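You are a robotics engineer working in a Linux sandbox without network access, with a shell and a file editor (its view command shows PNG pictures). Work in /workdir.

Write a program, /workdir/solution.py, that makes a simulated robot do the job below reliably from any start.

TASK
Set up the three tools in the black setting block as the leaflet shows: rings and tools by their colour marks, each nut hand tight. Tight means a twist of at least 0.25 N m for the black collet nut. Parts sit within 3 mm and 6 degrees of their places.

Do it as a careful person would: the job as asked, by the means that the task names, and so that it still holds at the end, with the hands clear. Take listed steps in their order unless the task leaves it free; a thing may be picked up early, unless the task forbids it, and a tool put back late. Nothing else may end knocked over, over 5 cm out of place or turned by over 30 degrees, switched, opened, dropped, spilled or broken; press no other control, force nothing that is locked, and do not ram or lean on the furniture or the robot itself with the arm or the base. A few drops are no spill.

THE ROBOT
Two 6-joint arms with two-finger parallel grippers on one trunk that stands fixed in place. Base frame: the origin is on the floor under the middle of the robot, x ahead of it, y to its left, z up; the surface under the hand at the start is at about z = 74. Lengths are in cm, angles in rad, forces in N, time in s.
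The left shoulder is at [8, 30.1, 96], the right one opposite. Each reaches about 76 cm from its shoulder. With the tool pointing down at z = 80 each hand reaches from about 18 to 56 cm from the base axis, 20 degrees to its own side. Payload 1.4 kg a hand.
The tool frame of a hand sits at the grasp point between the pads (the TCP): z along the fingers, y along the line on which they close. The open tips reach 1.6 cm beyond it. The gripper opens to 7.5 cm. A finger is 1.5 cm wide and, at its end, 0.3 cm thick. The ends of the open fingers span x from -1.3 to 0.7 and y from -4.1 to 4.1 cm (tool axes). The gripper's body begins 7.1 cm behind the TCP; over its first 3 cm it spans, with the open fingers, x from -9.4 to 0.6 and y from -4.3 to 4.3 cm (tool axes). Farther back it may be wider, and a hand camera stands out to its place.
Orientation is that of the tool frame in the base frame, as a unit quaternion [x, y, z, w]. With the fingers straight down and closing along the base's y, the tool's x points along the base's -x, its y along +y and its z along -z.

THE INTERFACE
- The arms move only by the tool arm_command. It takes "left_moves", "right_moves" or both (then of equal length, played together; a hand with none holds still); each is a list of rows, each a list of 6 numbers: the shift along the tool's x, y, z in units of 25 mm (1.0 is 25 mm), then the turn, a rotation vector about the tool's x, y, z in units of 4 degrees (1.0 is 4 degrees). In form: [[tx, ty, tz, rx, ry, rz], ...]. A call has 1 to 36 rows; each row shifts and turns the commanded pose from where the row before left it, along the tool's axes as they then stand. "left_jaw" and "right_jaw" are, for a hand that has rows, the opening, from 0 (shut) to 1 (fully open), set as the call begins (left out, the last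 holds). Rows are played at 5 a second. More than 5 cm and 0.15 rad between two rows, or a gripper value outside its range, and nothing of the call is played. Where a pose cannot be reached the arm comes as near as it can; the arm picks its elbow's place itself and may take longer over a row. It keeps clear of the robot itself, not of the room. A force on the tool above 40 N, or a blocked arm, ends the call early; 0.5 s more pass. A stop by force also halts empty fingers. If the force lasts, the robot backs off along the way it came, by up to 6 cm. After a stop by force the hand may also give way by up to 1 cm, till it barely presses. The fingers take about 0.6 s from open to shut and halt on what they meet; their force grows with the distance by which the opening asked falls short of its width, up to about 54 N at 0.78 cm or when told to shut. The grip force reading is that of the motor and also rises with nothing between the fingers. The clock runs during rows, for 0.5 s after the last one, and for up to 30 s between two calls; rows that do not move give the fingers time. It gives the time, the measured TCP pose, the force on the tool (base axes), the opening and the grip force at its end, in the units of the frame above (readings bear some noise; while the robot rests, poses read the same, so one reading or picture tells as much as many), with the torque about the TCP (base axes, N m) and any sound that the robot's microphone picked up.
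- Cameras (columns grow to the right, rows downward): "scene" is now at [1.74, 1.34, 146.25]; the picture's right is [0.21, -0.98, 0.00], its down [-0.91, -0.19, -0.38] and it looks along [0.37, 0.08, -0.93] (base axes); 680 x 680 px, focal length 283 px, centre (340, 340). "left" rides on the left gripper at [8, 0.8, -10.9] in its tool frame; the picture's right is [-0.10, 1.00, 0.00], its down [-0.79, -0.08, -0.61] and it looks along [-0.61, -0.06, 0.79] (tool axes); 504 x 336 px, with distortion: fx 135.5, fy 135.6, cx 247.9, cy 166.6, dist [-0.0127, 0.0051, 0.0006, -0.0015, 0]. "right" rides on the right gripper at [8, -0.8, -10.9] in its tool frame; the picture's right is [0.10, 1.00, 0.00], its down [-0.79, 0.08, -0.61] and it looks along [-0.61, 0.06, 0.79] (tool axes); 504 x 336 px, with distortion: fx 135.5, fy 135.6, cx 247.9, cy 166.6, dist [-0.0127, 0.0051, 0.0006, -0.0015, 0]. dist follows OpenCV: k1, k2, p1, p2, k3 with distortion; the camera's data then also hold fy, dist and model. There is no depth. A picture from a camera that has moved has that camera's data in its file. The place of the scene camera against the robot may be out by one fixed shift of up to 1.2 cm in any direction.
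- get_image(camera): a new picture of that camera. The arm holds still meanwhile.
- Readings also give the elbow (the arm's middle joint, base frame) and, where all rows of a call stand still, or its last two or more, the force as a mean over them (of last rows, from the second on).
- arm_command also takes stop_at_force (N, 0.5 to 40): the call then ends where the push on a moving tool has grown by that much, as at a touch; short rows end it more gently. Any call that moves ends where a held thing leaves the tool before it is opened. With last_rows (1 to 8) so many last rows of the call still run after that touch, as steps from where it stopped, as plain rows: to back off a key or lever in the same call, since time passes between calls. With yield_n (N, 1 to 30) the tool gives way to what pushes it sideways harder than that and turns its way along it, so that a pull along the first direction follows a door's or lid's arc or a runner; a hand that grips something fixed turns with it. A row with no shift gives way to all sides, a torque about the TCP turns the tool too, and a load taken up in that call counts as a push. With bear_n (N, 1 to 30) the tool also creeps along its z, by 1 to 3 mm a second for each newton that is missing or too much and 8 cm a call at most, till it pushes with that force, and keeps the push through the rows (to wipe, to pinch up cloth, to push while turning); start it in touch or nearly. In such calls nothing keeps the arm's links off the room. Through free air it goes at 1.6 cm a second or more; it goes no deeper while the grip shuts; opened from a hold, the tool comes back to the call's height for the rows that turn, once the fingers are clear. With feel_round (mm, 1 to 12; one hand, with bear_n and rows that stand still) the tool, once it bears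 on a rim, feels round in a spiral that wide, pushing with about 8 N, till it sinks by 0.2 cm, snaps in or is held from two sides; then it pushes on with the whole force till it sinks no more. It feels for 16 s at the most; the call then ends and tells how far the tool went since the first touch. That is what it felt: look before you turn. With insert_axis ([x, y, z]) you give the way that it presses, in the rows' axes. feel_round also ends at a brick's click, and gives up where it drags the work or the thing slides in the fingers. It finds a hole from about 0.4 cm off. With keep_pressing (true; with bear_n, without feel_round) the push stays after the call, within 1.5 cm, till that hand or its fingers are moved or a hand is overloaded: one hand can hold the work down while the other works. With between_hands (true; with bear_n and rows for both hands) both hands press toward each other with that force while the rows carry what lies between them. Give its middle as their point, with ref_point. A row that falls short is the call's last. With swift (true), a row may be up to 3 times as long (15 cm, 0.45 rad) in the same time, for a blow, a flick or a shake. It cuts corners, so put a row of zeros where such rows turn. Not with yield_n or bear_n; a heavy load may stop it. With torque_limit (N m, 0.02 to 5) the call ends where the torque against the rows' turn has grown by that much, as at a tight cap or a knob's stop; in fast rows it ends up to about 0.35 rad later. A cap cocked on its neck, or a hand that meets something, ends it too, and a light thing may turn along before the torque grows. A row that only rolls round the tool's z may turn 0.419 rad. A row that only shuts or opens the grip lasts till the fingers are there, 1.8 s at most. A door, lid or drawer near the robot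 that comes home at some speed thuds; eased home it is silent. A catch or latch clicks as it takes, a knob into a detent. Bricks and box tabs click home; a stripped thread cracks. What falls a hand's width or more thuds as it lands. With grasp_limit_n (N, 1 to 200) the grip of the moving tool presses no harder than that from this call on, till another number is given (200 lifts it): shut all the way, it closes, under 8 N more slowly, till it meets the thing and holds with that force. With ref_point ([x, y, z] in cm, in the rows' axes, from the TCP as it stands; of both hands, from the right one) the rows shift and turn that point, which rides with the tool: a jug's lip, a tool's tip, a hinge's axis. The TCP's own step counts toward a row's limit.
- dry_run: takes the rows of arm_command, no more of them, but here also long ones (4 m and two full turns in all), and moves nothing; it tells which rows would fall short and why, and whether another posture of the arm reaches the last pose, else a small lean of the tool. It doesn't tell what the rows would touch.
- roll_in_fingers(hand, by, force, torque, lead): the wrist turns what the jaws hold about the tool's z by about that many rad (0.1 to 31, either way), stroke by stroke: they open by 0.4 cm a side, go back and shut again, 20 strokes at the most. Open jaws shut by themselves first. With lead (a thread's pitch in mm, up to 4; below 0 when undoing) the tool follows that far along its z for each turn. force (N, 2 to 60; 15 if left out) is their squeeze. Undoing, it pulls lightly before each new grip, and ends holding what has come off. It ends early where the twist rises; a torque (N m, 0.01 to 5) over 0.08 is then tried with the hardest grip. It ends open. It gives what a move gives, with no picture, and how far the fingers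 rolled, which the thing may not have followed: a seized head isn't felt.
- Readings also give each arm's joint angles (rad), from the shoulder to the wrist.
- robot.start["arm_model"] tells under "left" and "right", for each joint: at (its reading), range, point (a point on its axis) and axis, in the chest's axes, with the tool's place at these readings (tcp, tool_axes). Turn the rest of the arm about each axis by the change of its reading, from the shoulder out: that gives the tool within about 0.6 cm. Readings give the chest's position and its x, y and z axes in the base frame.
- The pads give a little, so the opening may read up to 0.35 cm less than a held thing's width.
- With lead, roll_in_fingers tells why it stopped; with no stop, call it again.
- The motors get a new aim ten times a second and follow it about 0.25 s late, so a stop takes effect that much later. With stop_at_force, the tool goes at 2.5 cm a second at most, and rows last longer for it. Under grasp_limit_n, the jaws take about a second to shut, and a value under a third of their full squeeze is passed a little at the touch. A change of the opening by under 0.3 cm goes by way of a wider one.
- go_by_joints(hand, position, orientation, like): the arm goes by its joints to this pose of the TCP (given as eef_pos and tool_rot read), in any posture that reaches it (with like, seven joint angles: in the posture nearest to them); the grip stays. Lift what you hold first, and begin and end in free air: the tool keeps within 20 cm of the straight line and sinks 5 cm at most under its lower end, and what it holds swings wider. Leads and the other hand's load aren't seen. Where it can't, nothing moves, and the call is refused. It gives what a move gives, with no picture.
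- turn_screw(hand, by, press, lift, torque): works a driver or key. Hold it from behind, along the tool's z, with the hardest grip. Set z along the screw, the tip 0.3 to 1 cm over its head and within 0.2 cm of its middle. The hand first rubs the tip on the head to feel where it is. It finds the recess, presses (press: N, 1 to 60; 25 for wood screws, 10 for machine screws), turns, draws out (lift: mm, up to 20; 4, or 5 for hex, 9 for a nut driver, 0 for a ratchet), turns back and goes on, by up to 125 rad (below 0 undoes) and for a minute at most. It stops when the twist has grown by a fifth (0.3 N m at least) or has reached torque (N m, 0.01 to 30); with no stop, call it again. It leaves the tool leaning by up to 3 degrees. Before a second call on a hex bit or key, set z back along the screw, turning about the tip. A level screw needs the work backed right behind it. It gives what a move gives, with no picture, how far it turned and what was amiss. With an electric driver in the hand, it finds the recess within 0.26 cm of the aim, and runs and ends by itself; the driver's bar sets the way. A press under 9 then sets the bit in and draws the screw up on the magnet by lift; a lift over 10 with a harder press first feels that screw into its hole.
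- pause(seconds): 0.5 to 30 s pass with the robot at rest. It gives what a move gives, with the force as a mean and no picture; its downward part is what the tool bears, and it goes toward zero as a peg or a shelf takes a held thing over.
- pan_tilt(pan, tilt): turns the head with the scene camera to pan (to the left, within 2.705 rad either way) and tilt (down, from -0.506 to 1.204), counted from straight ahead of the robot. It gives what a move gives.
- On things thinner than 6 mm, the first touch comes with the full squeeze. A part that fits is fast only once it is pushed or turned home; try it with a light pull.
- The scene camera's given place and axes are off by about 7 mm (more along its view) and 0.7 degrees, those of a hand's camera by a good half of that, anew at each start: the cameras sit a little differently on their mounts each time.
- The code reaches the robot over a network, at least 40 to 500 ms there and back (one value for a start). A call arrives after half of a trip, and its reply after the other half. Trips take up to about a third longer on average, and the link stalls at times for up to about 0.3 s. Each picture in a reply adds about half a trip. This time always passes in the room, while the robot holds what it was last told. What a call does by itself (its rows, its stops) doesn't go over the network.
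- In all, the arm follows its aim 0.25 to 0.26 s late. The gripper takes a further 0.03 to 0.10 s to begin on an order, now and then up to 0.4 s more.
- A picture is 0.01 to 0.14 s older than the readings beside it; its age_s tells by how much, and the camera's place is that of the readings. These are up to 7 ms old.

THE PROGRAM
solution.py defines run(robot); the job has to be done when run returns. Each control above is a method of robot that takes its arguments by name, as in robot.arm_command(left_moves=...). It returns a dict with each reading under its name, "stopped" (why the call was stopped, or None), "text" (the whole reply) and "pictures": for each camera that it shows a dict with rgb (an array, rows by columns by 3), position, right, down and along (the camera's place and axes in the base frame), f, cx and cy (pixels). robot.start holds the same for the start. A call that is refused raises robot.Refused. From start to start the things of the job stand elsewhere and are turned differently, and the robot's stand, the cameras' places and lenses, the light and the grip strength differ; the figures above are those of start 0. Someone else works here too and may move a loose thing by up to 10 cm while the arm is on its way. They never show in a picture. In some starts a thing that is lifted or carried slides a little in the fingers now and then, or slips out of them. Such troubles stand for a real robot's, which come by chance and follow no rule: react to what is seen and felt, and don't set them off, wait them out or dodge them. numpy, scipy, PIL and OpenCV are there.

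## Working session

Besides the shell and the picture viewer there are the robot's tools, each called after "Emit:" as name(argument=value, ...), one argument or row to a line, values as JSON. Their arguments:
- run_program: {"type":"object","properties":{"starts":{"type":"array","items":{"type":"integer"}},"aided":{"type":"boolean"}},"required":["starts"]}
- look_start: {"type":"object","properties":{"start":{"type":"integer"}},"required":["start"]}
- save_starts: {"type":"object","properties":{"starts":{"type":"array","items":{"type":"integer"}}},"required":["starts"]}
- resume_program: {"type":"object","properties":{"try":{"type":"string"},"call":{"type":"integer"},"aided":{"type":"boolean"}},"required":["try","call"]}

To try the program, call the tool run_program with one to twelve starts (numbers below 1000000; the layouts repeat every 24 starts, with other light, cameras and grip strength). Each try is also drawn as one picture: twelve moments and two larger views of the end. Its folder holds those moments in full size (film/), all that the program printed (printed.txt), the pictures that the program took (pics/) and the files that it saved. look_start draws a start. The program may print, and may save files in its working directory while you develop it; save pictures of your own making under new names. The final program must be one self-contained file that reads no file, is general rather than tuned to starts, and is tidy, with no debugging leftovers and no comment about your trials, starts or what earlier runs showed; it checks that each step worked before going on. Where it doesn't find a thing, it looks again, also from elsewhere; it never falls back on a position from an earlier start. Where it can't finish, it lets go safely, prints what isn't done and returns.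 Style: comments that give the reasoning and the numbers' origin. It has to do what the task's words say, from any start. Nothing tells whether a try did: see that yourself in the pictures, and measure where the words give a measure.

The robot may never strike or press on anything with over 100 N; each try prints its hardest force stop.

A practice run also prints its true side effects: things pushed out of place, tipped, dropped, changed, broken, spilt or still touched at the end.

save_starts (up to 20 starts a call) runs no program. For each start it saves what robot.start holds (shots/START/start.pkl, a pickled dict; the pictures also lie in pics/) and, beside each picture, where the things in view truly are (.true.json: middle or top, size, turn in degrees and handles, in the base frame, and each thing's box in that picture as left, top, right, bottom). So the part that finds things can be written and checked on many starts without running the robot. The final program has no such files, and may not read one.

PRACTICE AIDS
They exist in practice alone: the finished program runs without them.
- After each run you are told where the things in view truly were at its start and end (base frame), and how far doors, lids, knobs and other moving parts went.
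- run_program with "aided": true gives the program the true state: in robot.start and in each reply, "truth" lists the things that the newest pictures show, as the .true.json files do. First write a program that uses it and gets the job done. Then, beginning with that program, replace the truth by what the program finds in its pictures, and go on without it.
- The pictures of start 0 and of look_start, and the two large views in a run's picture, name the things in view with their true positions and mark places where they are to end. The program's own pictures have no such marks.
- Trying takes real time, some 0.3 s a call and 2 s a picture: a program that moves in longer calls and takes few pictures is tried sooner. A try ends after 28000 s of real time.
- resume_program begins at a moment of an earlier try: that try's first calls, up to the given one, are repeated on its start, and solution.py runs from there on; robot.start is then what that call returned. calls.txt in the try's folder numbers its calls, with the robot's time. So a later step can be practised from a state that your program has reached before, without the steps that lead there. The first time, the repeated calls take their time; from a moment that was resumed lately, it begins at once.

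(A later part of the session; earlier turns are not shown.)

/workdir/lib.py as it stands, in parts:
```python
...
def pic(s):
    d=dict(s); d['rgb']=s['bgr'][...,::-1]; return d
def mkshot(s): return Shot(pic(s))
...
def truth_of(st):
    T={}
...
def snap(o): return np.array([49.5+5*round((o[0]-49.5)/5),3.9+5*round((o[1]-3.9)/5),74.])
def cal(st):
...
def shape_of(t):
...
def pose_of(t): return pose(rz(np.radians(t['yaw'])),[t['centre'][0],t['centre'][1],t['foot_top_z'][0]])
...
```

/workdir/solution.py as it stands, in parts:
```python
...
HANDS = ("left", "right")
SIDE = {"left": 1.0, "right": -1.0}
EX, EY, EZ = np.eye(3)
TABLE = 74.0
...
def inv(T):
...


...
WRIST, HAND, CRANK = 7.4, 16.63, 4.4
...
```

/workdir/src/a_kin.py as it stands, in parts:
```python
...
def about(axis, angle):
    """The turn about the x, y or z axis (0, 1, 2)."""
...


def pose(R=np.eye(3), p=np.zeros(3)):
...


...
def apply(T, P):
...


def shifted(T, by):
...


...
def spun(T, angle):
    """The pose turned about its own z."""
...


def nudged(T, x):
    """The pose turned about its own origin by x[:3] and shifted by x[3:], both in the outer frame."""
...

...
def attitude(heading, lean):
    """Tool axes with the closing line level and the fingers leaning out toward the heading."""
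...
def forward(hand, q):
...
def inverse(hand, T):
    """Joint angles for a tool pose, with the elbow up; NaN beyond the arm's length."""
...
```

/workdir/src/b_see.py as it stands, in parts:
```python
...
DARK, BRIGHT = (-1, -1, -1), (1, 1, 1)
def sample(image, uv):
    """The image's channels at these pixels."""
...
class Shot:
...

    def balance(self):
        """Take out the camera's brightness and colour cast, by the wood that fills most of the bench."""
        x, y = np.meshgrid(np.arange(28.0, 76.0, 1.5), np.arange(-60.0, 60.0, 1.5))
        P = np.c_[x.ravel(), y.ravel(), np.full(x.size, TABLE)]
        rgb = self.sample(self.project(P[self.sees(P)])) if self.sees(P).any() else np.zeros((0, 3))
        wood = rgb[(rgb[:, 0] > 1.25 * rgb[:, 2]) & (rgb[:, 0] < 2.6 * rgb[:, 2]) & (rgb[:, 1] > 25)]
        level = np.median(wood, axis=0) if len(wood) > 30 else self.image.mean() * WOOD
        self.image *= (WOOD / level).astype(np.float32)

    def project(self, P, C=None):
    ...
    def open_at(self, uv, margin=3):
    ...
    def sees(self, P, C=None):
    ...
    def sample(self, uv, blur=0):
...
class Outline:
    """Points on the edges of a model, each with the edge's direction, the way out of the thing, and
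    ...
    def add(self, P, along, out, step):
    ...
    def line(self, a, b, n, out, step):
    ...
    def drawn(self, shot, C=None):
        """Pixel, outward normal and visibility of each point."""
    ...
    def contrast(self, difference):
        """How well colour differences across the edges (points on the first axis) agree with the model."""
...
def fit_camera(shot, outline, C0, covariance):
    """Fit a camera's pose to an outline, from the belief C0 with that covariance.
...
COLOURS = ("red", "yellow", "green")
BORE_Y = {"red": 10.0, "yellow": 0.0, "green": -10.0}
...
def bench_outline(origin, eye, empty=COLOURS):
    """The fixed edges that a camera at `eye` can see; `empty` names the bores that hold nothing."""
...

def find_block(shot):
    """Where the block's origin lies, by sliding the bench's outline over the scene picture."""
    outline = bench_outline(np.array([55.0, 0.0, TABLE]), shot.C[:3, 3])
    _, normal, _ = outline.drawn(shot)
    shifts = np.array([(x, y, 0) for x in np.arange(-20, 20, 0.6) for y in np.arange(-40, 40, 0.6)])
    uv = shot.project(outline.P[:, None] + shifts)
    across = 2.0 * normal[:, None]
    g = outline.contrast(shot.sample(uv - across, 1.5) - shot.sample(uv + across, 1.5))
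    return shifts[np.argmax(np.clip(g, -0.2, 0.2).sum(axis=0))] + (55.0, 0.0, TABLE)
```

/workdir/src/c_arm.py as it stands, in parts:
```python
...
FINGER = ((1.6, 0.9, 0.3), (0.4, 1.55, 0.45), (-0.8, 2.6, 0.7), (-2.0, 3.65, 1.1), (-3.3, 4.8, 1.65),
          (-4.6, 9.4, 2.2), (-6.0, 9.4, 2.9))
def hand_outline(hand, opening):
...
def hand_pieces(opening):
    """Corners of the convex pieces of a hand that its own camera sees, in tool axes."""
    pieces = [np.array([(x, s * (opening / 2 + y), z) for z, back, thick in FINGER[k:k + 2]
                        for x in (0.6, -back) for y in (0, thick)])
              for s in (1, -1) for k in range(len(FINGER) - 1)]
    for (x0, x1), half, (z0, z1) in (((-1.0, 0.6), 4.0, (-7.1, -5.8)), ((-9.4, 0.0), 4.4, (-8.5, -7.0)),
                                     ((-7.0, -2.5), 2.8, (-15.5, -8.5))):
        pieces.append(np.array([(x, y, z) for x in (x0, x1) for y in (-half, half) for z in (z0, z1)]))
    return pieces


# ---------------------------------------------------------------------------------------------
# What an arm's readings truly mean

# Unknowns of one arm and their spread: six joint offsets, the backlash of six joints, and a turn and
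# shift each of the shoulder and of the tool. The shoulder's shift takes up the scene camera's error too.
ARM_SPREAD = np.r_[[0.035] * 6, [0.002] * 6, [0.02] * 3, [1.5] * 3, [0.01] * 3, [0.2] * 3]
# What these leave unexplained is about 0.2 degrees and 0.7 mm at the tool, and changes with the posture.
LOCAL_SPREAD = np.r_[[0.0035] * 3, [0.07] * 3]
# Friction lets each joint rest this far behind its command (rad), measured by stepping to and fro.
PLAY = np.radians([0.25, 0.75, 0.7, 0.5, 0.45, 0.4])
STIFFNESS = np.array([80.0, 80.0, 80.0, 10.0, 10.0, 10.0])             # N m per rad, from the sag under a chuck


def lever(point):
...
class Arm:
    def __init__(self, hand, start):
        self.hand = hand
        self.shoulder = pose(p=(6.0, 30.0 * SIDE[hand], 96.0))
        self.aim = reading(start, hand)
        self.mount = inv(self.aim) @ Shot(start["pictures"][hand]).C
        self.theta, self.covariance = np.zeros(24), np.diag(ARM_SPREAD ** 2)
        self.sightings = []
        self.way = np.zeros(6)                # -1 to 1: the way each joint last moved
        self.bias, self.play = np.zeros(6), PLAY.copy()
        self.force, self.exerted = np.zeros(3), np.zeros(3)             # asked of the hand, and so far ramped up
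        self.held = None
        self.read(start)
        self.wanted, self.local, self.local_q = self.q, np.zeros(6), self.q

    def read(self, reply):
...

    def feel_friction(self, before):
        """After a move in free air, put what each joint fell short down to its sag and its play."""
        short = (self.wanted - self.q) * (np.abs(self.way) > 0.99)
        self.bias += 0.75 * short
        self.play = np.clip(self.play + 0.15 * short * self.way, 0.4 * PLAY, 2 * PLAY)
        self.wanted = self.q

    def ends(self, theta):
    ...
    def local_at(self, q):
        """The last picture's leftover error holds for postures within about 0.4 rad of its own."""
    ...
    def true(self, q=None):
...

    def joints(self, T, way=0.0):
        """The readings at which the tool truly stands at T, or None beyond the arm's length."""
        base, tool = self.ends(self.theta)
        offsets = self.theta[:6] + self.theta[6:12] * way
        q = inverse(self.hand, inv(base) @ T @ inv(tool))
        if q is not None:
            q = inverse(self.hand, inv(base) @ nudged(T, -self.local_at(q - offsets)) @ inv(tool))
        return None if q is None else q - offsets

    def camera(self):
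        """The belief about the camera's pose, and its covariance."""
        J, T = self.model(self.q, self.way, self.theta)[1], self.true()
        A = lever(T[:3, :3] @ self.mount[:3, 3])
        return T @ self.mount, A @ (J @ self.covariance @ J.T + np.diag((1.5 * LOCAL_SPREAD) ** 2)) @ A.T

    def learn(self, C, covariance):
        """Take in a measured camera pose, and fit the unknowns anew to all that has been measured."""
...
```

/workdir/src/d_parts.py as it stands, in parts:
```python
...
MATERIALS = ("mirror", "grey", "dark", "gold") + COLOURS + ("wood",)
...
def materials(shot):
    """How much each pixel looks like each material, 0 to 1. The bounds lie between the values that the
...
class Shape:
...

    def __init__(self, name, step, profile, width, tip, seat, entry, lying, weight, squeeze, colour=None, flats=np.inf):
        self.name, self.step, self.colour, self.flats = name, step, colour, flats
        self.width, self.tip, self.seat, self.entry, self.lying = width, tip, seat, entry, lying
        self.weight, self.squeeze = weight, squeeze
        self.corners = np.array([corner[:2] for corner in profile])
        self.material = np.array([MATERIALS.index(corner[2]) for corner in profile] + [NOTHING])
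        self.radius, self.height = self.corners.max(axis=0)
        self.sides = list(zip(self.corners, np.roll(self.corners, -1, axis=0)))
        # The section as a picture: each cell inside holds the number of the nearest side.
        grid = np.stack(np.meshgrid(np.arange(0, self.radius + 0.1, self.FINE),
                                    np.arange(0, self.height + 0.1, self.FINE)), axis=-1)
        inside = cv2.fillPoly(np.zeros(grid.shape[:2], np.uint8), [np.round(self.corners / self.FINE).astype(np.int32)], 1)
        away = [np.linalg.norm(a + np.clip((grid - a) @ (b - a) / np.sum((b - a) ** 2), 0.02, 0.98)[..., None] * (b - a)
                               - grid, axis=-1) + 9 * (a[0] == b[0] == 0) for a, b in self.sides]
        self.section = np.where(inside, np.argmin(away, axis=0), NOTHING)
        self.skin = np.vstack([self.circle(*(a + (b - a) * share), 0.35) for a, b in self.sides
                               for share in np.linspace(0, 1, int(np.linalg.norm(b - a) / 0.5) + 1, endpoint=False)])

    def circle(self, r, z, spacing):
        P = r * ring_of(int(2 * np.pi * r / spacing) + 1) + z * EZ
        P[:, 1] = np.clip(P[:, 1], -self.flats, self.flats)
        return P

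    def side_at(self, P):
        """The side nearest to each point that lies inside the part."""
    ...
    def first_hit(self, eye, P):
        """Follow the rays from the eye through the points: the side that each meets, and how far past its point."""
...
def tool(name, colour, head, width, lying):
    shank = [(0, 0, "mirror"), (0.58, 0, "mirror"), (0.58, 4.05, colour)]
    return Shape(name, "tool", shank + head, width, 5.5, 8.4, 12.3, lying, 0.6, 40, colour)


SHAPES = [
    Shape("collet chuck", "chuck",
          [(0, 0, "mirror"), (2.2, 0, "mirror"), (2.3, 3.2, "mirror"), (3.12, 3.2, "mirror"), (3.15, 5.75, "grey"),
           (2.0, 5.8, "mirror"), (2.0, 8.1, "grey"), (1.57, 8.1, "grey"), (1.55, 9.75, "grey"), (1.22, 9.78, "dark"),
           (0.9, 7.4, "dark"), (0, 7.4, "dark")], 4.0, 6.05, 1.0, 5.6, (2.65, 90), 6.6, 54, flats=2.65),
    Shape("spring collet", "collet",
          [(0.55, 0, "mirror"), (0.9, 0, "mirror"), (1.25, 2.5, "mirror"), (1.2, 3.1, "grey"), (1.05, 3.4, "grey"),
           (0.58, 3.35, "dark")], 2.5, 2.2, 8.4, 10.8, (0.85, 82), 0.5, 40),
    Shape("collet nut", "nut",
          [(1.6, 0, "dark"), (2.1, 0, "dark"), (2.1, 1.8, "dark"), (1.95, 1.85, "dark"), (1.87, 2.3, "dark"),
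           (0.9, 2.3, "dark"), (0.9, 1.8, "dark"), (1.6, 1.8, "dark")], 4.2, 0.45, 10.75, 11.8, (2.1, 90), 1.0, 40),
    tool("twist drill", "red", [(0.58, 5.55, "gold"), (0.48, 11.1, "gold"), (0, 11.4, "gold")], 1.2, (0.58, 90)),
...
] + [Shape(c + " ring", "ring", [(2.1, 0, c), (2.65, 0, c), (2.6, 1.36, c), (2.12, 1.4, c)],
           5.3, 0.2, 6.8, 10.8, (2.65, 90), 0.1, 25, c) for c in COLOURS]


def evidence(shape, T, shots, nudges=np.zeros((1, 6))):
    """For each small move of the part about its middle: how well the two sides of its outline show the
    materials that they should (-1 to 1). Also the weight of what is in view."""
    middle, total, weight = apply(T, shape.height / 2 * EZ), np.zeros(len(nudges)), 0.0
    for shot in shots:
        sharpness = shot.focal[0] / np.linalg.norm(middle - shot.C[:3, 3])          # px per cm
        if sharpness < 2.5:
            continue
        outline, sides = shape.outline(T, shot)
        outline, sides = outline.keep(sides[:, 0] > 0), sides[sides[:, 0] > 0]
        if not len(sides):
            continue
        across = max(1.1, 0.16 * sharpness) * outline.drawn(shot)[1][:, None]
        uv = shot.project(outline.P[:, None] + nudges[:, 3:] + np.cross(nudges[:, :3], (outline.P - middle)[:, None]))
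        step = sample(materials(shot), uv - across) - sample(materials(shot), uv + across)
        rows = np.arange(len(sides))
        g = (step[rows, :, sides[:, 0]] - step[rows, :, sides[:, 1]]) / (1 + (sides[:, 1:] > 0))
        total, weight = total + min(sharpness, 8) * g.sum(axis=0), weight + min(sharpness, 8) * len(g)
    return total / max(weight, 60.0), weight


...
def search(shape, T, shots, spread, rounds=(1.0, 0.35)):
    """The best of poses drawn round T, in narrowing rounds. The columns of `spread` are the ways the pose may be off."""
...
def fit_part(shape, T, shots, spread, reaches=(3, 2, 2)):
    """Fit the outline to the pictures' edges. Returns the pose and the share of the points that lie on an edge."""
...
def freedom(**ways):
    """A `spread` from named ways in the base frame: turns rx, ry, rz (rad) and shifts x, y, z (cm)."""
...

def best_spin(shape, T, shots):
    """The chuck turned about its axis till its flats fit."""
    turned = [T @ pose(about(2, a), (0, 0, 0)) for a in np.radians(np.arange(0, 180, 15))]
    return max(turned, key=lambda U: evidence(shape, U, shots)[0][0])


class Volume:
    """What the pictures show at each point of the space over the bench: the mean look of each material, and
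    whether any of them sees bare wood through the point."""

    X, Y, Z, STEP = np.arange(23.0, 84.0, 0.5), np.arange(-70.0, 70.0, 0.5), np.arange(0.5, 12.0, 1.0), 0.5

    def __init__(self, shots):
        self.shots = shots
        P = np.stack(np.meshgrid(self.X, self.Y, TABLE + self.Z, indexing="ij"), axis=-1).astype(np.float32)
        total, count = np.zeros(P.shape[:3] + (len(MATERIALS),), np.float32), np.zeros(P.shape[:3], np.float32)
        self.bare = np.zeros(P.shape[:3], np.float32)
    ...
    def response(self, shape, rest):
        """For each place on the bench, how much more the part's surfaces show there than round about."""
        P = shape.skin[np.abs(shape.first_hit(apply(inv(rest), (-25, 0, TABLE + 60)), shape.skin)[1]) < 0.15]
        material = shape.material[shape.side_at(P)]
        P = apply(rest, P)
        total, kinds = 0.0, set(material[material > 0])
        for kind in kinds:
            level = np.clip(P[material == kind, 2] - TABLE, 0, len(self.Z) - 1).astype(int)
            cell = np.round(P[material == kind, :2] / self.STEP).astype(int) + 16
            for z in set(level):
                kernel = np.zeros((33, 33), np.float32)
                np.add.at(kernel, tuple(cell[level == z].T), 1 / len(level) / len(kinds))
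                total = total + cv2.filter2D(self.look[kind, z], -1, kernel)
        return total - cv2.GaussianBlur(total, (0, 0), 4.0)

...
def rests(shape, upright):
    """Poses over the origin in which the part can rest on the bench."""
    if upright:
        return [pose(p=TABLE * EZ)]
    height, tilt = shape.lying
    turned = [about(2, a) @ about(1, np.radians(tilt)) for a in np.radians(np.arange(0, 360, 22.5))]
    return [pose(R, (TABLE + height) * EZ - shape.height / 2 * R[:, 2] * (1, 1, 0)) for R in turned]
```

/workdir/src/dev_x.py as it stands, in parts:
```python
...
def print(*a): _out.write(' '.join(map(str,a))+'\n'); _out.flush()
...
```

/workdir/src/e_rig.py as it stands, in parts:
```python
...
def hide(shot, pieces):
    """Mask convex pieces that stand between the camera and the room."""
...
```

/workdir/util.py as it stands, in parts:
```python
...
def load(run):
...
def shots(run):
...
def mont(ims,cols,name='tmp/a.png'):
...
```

View /workdir/tmp/a.png

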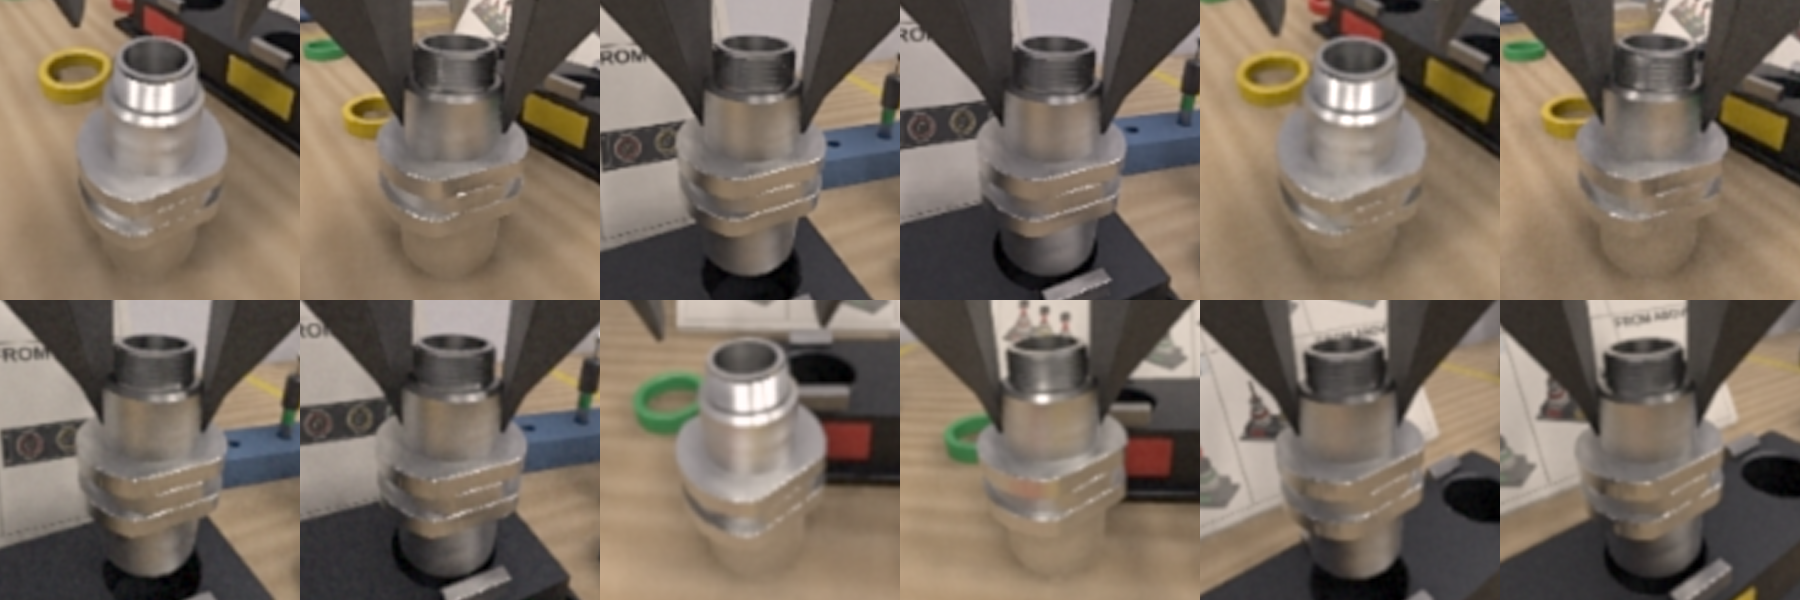

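```bash
cd /workdir; cat > t18.py <<'E'
exec(open('lib.py').read())
import time
np.set_printoptions(precision=2)
for st in range(24,36):
    run='008_start%d'%st; S=shots(run); start=dict(load(run)[0][3]); start['pictures']={s['cam']:pic(s) for s in S[:3]}
    sc=mkshot(S[3]); sc.balance(); origin=find_block(sc); arms={h:Arm(h,start) for h in HANDS}; out={h:[] for h in HANDS}
    for s in S[4:6]:
        a=arms[s['cam']]; a.read(s['last']); sh=mkshot(s); sh.image/=np.median(sh.image)
        a.mount=nudged(a.mount,fit_camera(sh,hand_outline(a.hand,a.opening),a.mount,np.diag([.005]*3+[.45]*3)**2)[0])
    t0=time.time()
    for s in S[10:]:
        if s['cam']=='scene': continue
        a=arms[s['cam']]; q0=a.q; a.read(s['last']); a.way=np.clip(a.way+(a.q-q0)/.002,-1,1)
        sh=mkshot(s); sh.C,prior=a.camera(); hide(sh,[apply(a.true(),P) for P in hand_pieces(a.opening)]); sh.balance()
        x,cov,share=fit_camera(sh,bench_outline(origin,sh.C[:3,3]),sh.C,prior)
        wide=np.linalg.inv(np.linalg.inv(cov)-.96*np.linalg.inv(prior)); a.learn(nudged(sh.C,wide@np.linalg.solve(cov,x)),wide)
        out[s['cam']].append((share,np.sqrt(x@np.linalg.solve(prior,x)),np.sqrt(np.diag(cov)[3:].sum())))
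    print(st,(origin-snap(origin))[:2],'%.1fs'%(time.time()-t0),*[np.array(out[h]).T[k].round(2) for h in HANDS for k in (0,1)])
E
python3 t18.py
```

```text
24 [ 1.1 -0.7] 2.9s [0.88 0.74 0.82 0.91 0.67 0.78] [1.72 1.57 0.74 1.33 1.66 1.07] [0.71 0.8  0.82 0.73 0.74 0.69] [0.59 0.85 0.88 2.04 2.1  0.09]
25 [-1.3 -0.7] 2.9s [0.86 0.8  0.93 0.92 0.78 0.72] [0.83 1.59 0.54 0.83 2.53 1.48] [0.83 0.73 0.81 0.66 0.74 0.89] [0.6  1.19 1.32 2.17 1.86 0.45]
26 [ 0.5 -0.7] 2.7s [0.77 0.8  0.83 0.71 0.62 0.75] [1.36 1.33 0.31 0.07 0.6  1.37] [0.86 0.81 0.86 0.7  0.76 0.78] [1.34 1.49 1.23 0.67 0.93 0.51]
27 [-1.5  0.9] 2.9s [0.87 0.83 0.82 0.81 0.91 0.81] [2.3  1.72 0.65 0.41 1.89 1.44] [0.89 0.72 0.79 0.74 0.77 0.85] [2.59 2.22 1.7  1.96 1.67 0.77]
28 [-0.1 -0.3] 2.7s [0.88 0.77 0.64 0.7  0.68 0.73] [1.05 1.53 0.55 1.27 1.35 1.01] [0.88 0.8  0.83 0.75 0.75 0.93] [1.86 0.85 1.15 1.5  1.72 0.54]
29 [-0.9  1.1] 2.8s [0.9  0.86 0.91 0.88 0.84 0.82] [1.5  0.76 0.51 1.6  2.26 1.28] [0.84 0.77 0.78 0.78 0.75 0.77] [1.31 1.3  0.47 1.05 2.32 0.76]
30 [-1.5  0.1] 2.8s [0.89 0.83 0.89 0.77 0.77 0.77] [1.42 1.07 0.88 2.01 2.33 1.08] [0.85 0.79 0.83 0.78 0.72 0.83] [1.79 2.   0.73 0.9  3.28 0.73]
31 [-1.1  0.5] 3.0s [0.89 0.83 0.91 0.79 0.83 0.8 ] [1.11 1.21 0.45 1.1  1.39 1.26] [0.84 0.78 0.89 0.81 0.8  0.86] [1.63 1.37 1.12 1.32 1.74 0.95]
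32 [-0.7  0.5] 3.1s [0.86 0.8  0.66 0.61 0.69 0.8 ] [0.95 1.31 0.73 0.55 1.48 1.78] [0.86 0.87 0.9  0.71 0.76 0.79] [1.22 1.5  0.66 1.48 1.61 1.2 ]
33 [-1.5  0.1] 3.1s [0.83 0.79 0.83 0.81 0.83 0.82] [0.97 0.86 0.46 0.53 2.05 1.1 ] [0.9  0.84 0.87 0.83 0.72 0.88] [1.4  1.1  1.19 1.23 1.78 1.96]
34 [-1.9  1.3] 3.0s [0.86 0.78 0.81 0.79 0.77 0.77] [1.63 1.47 0.79 0.87 1.12 1.86] [0.89 0.86 0.85 0.75 0.85 0.86] [1.53 1.51 0.73 1.03 1.48 0.59]
35 [-1.9  0.3] 2.9s [0.89 0.86 0.85 0.79 0.81 0.78] [1.5  1.55 0.96 0.73 2.15 1.92] [0.9  0.84 0.87 0.74 0.8  0.7 ] [1.28 1.41 1.23 1.3  1.55 1.69]
```

```bash
cd /workdir; python3 - <<'E'
p='/workdir/src/b_see.py'; s=open(p).read()
a=s.index('def find_block')
s=s[:a]+'''def leaflet_outline():
    """The leaflet, from the middle of its lower edge: 42 cm wide, it rises 26.5 cm over a depth of 14.6."""
    o = Outline()
    o.line((0, -21, 0.1), (0, 21, 0.1), 30, -EX - EZ, (0.2, 0.5, 1))
    o.line((14.6, -21, 26.5), (14.6, 21, 26.5), 20, EX + EZ, (1, 1, 0.3))
    for s in (1, -1):
        o.line((0, 21 * s, 0.1), (14.6, 21 * s, 26.5), 24, s * EY, BRIGHT)
    return o


def slide(outline, shots, middle, reach, turns=(0.0,)):
    """Where on the bench an outline fits best, within `reach` (x, y) of a point."""
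    shifts = np.mgrid[-reach[0]:reach[0]:0.6, -reach[1]:reach[1]:0.6, 0:1].reshape(3, -1).T
    scores = np.zeros((len(turns), len(shifts)))
    for k, turn in enumerate(turns):
        placed = outline.placed(pose(about(2, turn), middle))
        for shot in shots:
            uv, across = shot.project(placed.P[:, None] + shifts), 2.0 * placed.drawn(shot)[1][:, None]
            g = placed.contrast(shot.sample(uv - across, 1.5) - shot.sample(uv + across, 1.5))
            scores[k] += (np.clip(g, -0.2, 0.2) * shot.open_at(uv)).sum(axis=0)
    k, best = np.unravel_index(np.argmax(scores), scores.shape)
    return pose(about(2, turns[k]), middle + shifts[best])


def find_block(shot):
    """Where the block's origin lies, by sliding the bench's outline over the scene picture."""
    middle = np.array([55.0, 0.0, TABLE])
    return slide(bench_outline(np.zeros(3), shot.C[:3, 3] - middle), [shot], middle, (20, 40))[:3, 3]
'''
s=s.replace('''    def balance(self):''','''    def hide(self, pieces):
        """Mask convex pieces that stand between the camera and the room."""
        mask = np.zeros(self.clear.shape, np.uint8)
        for P in pieces:
            if ((P - self.C[:3, 3]) @ self.C[:3, 2] > 0.3).all():
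                cv2.fillConvexPoly(mask, cv2.convexHull(np.clip(self.project(P), -2000, 2000).astype(np.int32)), 1)
        self.clear = self.clear & (cv2.dilate(mask, np.ones((5, 5))) == 0)

    def balance(self):''')
open(p,'w').write(s)

p='/workdir/src/c_arm.py'; s=open(p).read()
s=s.replace('''    return pieces

''','''    return pieces


def hand_balls(hand, opening):
    """Balls (x, y, z, radius) that enclose a hand and its wrist. Those behind the fingers are 0.5 cm oversize."""
    z, back, thick = np.array(FINGER)[::-1].T
    balls = [(9.0, 0.8 * SIDE[hand], -12.2, 2.5), (-CRANK, 0, -12.0, 4.3), (-CRANK, 0, -HAND, 5.5), (-CRANK, 0, -20.0, 5.5)]
    balls += [(x, 0, -12.5, 1.7) for x in (1.0, 3.5, 6.0)]
    balls += [(x, y, -7.4, 2.1) for x in (-8.0, -CRANK, -0.8) for y in (-3, 0, 3)]
    for level in np.arange(1.35, -6.0, -0.7):
        reach, radius = np.interp(level, z, back), max(np.interp(level, z, thick) / 2, 0.25)
        balls += [(x, s * (opening / 2 + radius), level, radius) for s in (1, -1)
                  for x in np.linspace(0.6 - radius, radius - reach, int(reach / (radius + 0.6)) + 2)]
    return np.array(balls)

''',1)
s=s.replace("self.shoulder = pose(p=(6.0, 30.0 * SIDE[hand], 96.0))","self.shoulder = pose(p=SHOULDER[hand])")
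s=s.replace("        self.held = None\n","        self.part, self.hold = None, None     # what the hand holds, and its pose in tool axes\n")
s=s.replace("def feel_friction(self, before):","def feel_friction(self):")
a=s.index('    def joints(self'); b=s.index('    def camera(self')
s=s[:a]+'''    def roughly(self, q):
        """True poses for a stack of readings, to within 2 mm."""
        base, tool = self.ends(self.theta)
        return base @ forward(self.hand, q + self.theta[:6]) @ tool

    def joints(self, T, way=0.0):
        """The readings at which the tool truly stands at T; NaN beyond the arm's length."""
        base, tool = self.ends(self.theta)
        offsets = self.theta[:6] + self.theta[6:12] * way
        q = inverse(self.hand, inv(base) @ T @ inv(tool)) - offsets
        if T.ndim == 2 and not np.isnan(q).any():
            q = inverse(self.hand, inv(base) @ nudged(T, -self.local_at(q)) @ inv(tool)) - offsets
        return q

'''+s[b:]
open(p,'w').write(s)

p='/workdir/src/d_parts.py'; s=open(p).read()
s=s[:s.index('def best_spin')].rstrip()+'\n'
s=s.replace('''    def circle(self, r, z, spacing):''','''    def grasp(self, heading, lean):
        """The tool's pose in the part's axes. The part's axis crosses the pads 0.7 cm from their ends, or
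        1.1 cm where the part is tall enough."""
        R, pad = attitude(heading, lean), np.array([-0.1, 0, 0.9 if self.height < 5 else 0.5])
        corners = np.array([(x, 0, z) for z, back, _ in FINGER[:3] for x in (0.6, -back)]) - pad
        return pose(R, np.multiply.outer(self.tip - (R[..., 2, :] @ corners.T).min(axis=-1), EZ) - R @ pad)

    def circle(self, r, z, spacing):''')
s=s.replace('''    def __init__(self, name, step, profile, width, tip, seat, entry, lying, weight, squeeze, colour=None, flats=np.inf):
        self.name, self.step, self.colour, self.flats = name, step, colour, flats
        self.width, self.tip, self.seat, self.entry, self.lying = width, tip, seat, entry, lying
        self.weight, self.squeeze = weight, squeeze
''','''    def __init__(self, name, step, profile, width, tip, seat, entry, lying, sure,
                 weight=0.5, squeeze=40, colour=None, flats=np.inf):
        self.name, self.step, self.colour, self.flats, self.sure = name, step, colour, flats, sure
        self.width, self.tip, self.seat, self.entry, self.lying = width, tip, seat, entry, lying
        self.weight, self.squeeze = weight, squeeze
''')
s=s.replace('''        self.sides = list(''','''        self.opening = width + 2.0
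        self.hover = max(self.height - tip + 1.5, 3.5)                  # from this far up the fingers clear its top
        self.sides = list(''')
s=s.replace('width, 5.5, 8.4, 12.3, lying, 0.6, 40, colour)','width, 5.5, 8.4, 12.3, lying, 0.27, colour=colour)')
s=s.replace('(2.65, 90), 6.6, 54, flats=2.65)','(2.65, 90), 0.16, 6.6, 200, flats=2.65)')
s=s.replace('2.5, 2.2, 8.4, 10.8, (0.85, 82), 0.5, 40)','2.5, 2.05, 8.4, 10.8, (0.85, 82), 0.38)')
s=s.replace('(2.1, 90), 1.0, 40)','(2.1, 90), 0.31, 1.0)')
s=s.replace('(2.65, 90), 0.1, 25, c)','(2.65, 90), 0.33, 0.1, 25, c)')
s=s.replace('''def evidence(''','''CHUCK, COLLET, NUT = SHAPES[:3]


def evidence(''').replace("for c in COLOURS]\n\n\nCHUCK","for c in COLOURS]\nCHUCK")
s+='''

def settled(shape, T, shots, doubt):
    """A resting part's pose, fitted from a guess that is off by about `doubt` (cm), and the evidence for it."""
    upright = abs(T[2, 2]) > 0.9
    ways = dict(x=doubt, y=doubt) if upright else dict(x=doubt, y=doubt, rz=0.3 * doubt)
    if shape.step == "tool" and upright:
        ways["z"] = 0.2                                                 # the tool stand's holes have a floor
    T, score = search(shape, T, shots, freedom(**ways))
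    if score > 0.7 * shape.sure:
        if shape is CHUCK and upright:
            turns = spun(T, np.radians(np.arange(0, 180, 10)))
            T, ways["rz"] = max(turns, key=lambda U: evidence(shape, U, shots)[0][0]), 0.3
        T = fit_part(shape, T, shots, 0.6 * freedom(**ways))[0]
        score = max(score, evidence(shape, T, shots)[0][0])
    return T, score
'''
open(p,'w').write(s)
E
cat > src/e_bench.py <<'E'


# ---------------------------------------------------------------------------------------------
# What stands on the bench

class Part:
    def __init__(self, shape, T):
        self.shape, self.T = shape, T
        self.place = None                     # the colour of the place where it sits


class Volume:
    """What the pictures show at each point of the space over the bench: the mean look of each material, and
    whether any of them sees bare wood through the point."""

    X, Y, Z, STEP = np.arange(21.0, 88.0, 0.5), np.arange(-72.0, 72.0, 0.5), np.arange(0.5, 12.0, 1.0), 0.5

    def __init__(self, shots):
        self.shots = shots
        P = np.stack(np.meshgrid(self.X, self.Y, TABLE + self.Z, indexing="ij"), axis=-1).astype(np.float32)
        total, count = np.zeros(P.shape[:3] + (len(MATERIALS),), np.float32), np.zeros(P.shape[:3], np.float32)
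        bare = np.zeros(P.shape[:3], np.float32)
        for shot in shots:
            sharpness = shot.focal[0] / np.linalg.norm(P - shot.C[:3, 3], axis=-1)
            near = (sharpness > 2.3) & ((P - shot.C[:3, 3]) @ shot.C[:3, 2] > 1.0)
            uv = shot.project(P[near])
            weight, look = shot.open_at(uv) * sharpness[near], sample(materials(shot), uv)
            total[near] += weight[:, None] * look
            count[near] += weight
            bare[near] = np.maximum(bare[near], look[:, -1] * (weight > 0))
        self.covered = (count[..., 0] > 0) & (bare[..., 0] < 0.5)
        self.look = np.ascontiguousarray((total / np.maximum(count, 1.0)[..., None]).transpose(3, 2, 0, 1))

    def response(self, shape, rest):
        """For each place on the bench, how much more the part's surfaces show there than round about."""
        P = shape.skin[np.abs(shape.first_hit(apply(inv(rest), (-25, 0, TABLE + 60)), shape.skin)[1]) < 0.15]
        material = shape.material[shape.side_at(P)]
        P = apply(rest, P)
        total, kinds = 0.0, set(material[material > 0])
        for kind in kinds:
            level = np.clip(P[material == kind, 2] - TABLE, 0, len(self.Z) - 1).astype(int)
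            cell = np.round(P[material == kind, :2] / self.STEP).astype(int) + 16
            for z in set(level):
                kernel = np.zeros((33, 33), np.float32)
                np.add.at(kernel, tuple(cell[level == z].T), 1 / len(level) / len(kinds))
                total = total + cv2.filter2D(self.look[kind, z], -1, kernel)
        return total - cv2.GaussianBlur(total, (0, 0), 4.0)

    def proposals(self, shape, rests):
        """Poses at which the part may rest in one of these ways, the likeliest first."""
        responses = np.array([self.response(shape, rest) for rest in rests])
        best = responses.max(axis=0)
        peaks = np.argwhere((best == cv2.dilate(best, np.ones((7, 7)))) & (best > 0.03))
        return [shifted(rests[np.argmax(responses[:, i, j])], (self.X[i], self.Y[j], 0))
                for i, j in sorted(peaks, key=lambda peak: -best[tuple(peak)])]

    def nearest(self, point):
        """The five pictures that show this point best."""
        return sorted((shot for shot in self.shots if shot.sees(point[None])[0]),
                      key=lambda shot: np.linalg.norm(point - shot.C[:3, 3]) / shot.focal[0])[:5]


def rests(shape, upright):
    """Poses over the origin in which the part can rest on the bench."""
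    if upright:
        return [pose(p=TABLE * EZ)]
    height, tilt = shape.lying
    turned = attitude(np.radians(np.arange(0, 360, 22.5)), np.radians(180 - tilt))
    return [pose(R, (TABLE + height) * EZ - shape.height / 2 * R[:, 2] * (1, 1, 0)) for R in turned]


CELL, CORNER = 0.4, np.array([10.0, -85.0])
GRID = np.mgrid[CORNER[0]:95:CELL, CORNER[1]:85:CELL, 0:1][..., 0].transpose(1, 2, 0)


def cells(P):
    index = np.clip(np.round((P[..., :2] - CORNER) / CELL), 0, np.subtract(GRID.shape[:2], 1)).astype(int)
    return index[..., 0], index[..., 1]


class Space:
    """Distances from what stands on the bench, given its heights: one plan view for each level."""

    LEVELS = np.r_[0:7:0.5, 7:21:1.0, 21:28:2.0].astype(np.float32)

    def __init__(self, height):
        self.away = CELL * np.dstack([cv2.distanceTransform(np.uint8(height <= low), cv2.DIST_L2, 5).clip(0, 99)
                                      for low in self.LEVELS[:-1]])

    def gap(self, T, balls):
        """The least clearance of these balls at each tool pose. Fingers may come 1 cm nearer to the bare bench."""
        P = apply(T, balls[:, :3]).astype(np.float32)
        z = P[..., 2] - TABLE
        squares = self.away[cells(P)] ** 2 + np.maximum(z[..., None] - self.LEVELS[1:], 0) ** 2
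        return (np.minimum(np.sqrt(squares.min(axis=-1)), z + (balls[:, 3] < 0.9)) - balls[:, 3]).min(axis=-1)


class Bench:
    def __init__(self, origin):
        self.origin, self.parts = origin, []
        self.fixed, self.clutter = None, None

    def seat(self, shape, colour):
        """A part's pose in its place. The chuck's flats face the lugs, which stand ahead of and behind the bore."""
        return pose(about(2, np.pi / 2), self.origin + (0, BORE_Y[colour], shape.seat))

    def stack(self, colour):
        return [part for part in self.parts if part.place == colour]

    def outline(self, eye):
        return bench_outline(self.origin, eye, [colour for colour in COLOURS if not self.stack(colour)])

    def furniture(self, shots):
        """Heights of the block, the leaflet, and the leaflets of the work places on either side."""
        def sheet(depth):
            return np.clip(depth * 26.5 / 14.6 + 0.5, 0, 26.5)

        leaflet = slide(leaflet_outline(), shots, self.origin + (11, 0, 0), (7, 12), np.radians(np.arange(-7.5, 8, 2.5)))
        x, y, _ = np.moveaxis(GRID - self.origin, -1, 0)
        depth, across, _ = np.moveaxis(apply(inv(leaflet), GRID), -1, 0)
        return np.max([1.5 * ((abs(x) < 4.9) & (abs(y) < 16.5)), 5.4 * ((abs(x) < 4.1) & (abs(y) < 14.5)),
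                       sheet(depth) * (abs(across) < 21.2) * (depth < 19.5), sheet(x - 12) * (abs(y) > 54)], axis=0)

    def heights(self, parts):
        height = np.zeros(GRID.shape[:2], np.float32)
        for part in parts:
            P = apply(part.T, part.shape.skin)
            np.maximum.at(height, cells(P), P[:, 2] - TABLE)
        return cv2.morphologyEx(height, cv2.MORPH_CLOSE, np.ones((3, 3)))

    def space(self, without=()):
        return Space(np.max([self.fixed, self.clutter, self.heights(p for p in self.parts if p not in without)], axis=0))

    def find(self, volume, shape, count, upright):
        """Add up to `count` parts of one shape: the proposals in free places whose outlines fit best."""
        taken, found = cv2.dilate(np.maximum(self.fixed, self.heights(self.parts)), np.ones((3, 3))) > 0, []
        for T in volume.proposals(shape, rests(shape, upright)):
            middle = apply(T, shape.height / 2 * EZ)
            if taken[cells(middle)] or not -24.5 < middle[0] - self.origin[0] < 33:
                continue
            found.append(settled(shape, T, volume.nearest(middle), 0.45))
            sure = sum(score > 1.15 * shape.sure for _, score in found)
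            if len(found) >= (3 + 2 * count if sure >= count else 30):
                break
        chosen = []
        for T, score in sorted(found, key=lambda fit: -fit[1]):
            if score > shape.sure and all(np.linalg.norm(T[:2, 3] - part.T[:2, 3]) > 1.8 * shape.radius for part in chosen):
                chosen.append(Part(shape, T))
        self.parts += chosen[:count]

    def lacking(self, shape):
        return (1 if shape.colour else 3) - sum(part.shape is shape for part in self.parts)

    def take_in(self, shots):
        """Find all loose parts anew, and whatever else lies about."""
        if self.fixed is None:
            self.fixed = self.furniture(shots[::2])
        volume = Volume(shots)
        self.parts = [part for part in self.parts if part.place]
        for upright in (True, False):
            for shape in sorted(SHAPES, key=lambda shape: -shape.height * shape.radius):
                if self.lacking(shape):
                    self.find(volume, shape, self.lacking(shape), upright)
        # Whatever else hides the wood is clutter. Between the tapes the tool stand, 3 cm high, is the
        # tallest; the neighbouring work places have parts of up to 6.2 cm.
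        at = (GRID[..., :2] - (volume.X[0], volume.Y[0]))[..., ::-1] / volume.STEP
        covered = cv2.remap(np.uint8(volume.covered), at.astype(np.float32), None, cv2.INTER_NEAREST) > 0
        known = np.maximum(self.fixed, self.heights(part for part in self.parts if part.shape.step != "tool"))
        x, y, _ = np.moveaxis(GRID - self.origin, -1, 0)
        covered &= (cv2.dilate(known, np.ones((5, 5))) == 0) & (abs(abs(y) - 41) > 1.5) & (x > -23)
        self.clutter = cv2.morphologyEx(np.uint8(covered), cv2.MORPH_OPEN, np.ones((2, 2))) * np.where(abs(y) < 41, 3.0, 6.5)
E
git mv 2>/dev/null; mv src/e_rig.py src/g_rig.py
cat > t19.py <<'E'
exec(open('lib.py').read())
import time
np.set_printoptions(precision=2); ims=[]
for st in range(24,36):
    o,S=cal(st); TR=truth_of(st); t0=time.time(); B=Bench(o); B.take_in(S); t1=time.time(); e=[]
    for p in B.parts:
        t=min((t for t in TR if shape_of(t) is p.shape),key=lambda t:np.linalg.norm(p.T[:2,3]-t['centre'][:2])); e.append(np.linalg.norm(p.T[:3,3]-pose_of(t)[:3,3]))
    sp=B.space()
    print(st,len(B.parts),'%.1fs %.2fs'%(t1-t0,time.time()-t1),'max err %.2f'%max(e),B.parts[np.argmax(e)].shape.name)
    H=np.max([B.fixed,B.clutter,B.heights(B.parts)],0); im=cv2.applyColorMap(np.clip(H*20,0,255).astype('u1'),cv2.COLORMAP_JET); im[H==0]=255; ims.append(cv2.resize(im[::-1,::-1],None,fx=1.5,fy=1.5,interpolation=0))
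    pickle.dump((B.origin,B.fixed,B.clutter),open(f'tmp/bench{st-24}.pkl','wb'))
mont(ims,3)
E
python3 t19.py
```

```text
24 15 6.2s 0.02s max err 0.20 twist drill
25 15 6.3s 0.02s max err 0.15 countersink
26 15 7.4s 0.02s max err 0.16 countersink
27 15 6.9s 0.02s max err 0.15 collet chuck
28 15 7.0s 0.02s max err 0.20 countersink
29 15 7.8s 0.02s max err 0.14 collet chuck
30 15 7.1s 0.02s max err 0.30 countersink
31 15 7.0s 0.02s max err 0.15 collet chuck
32 15 6.7s 0.02s max err 0.18 collet chuck
33 15 7.2s 0.02s max err 0.14 twist drill
34 15 6.6s 0.02s max err 0.18 yellow ring
35 15 7.2s 0.02s max err 0.13 countersink
```

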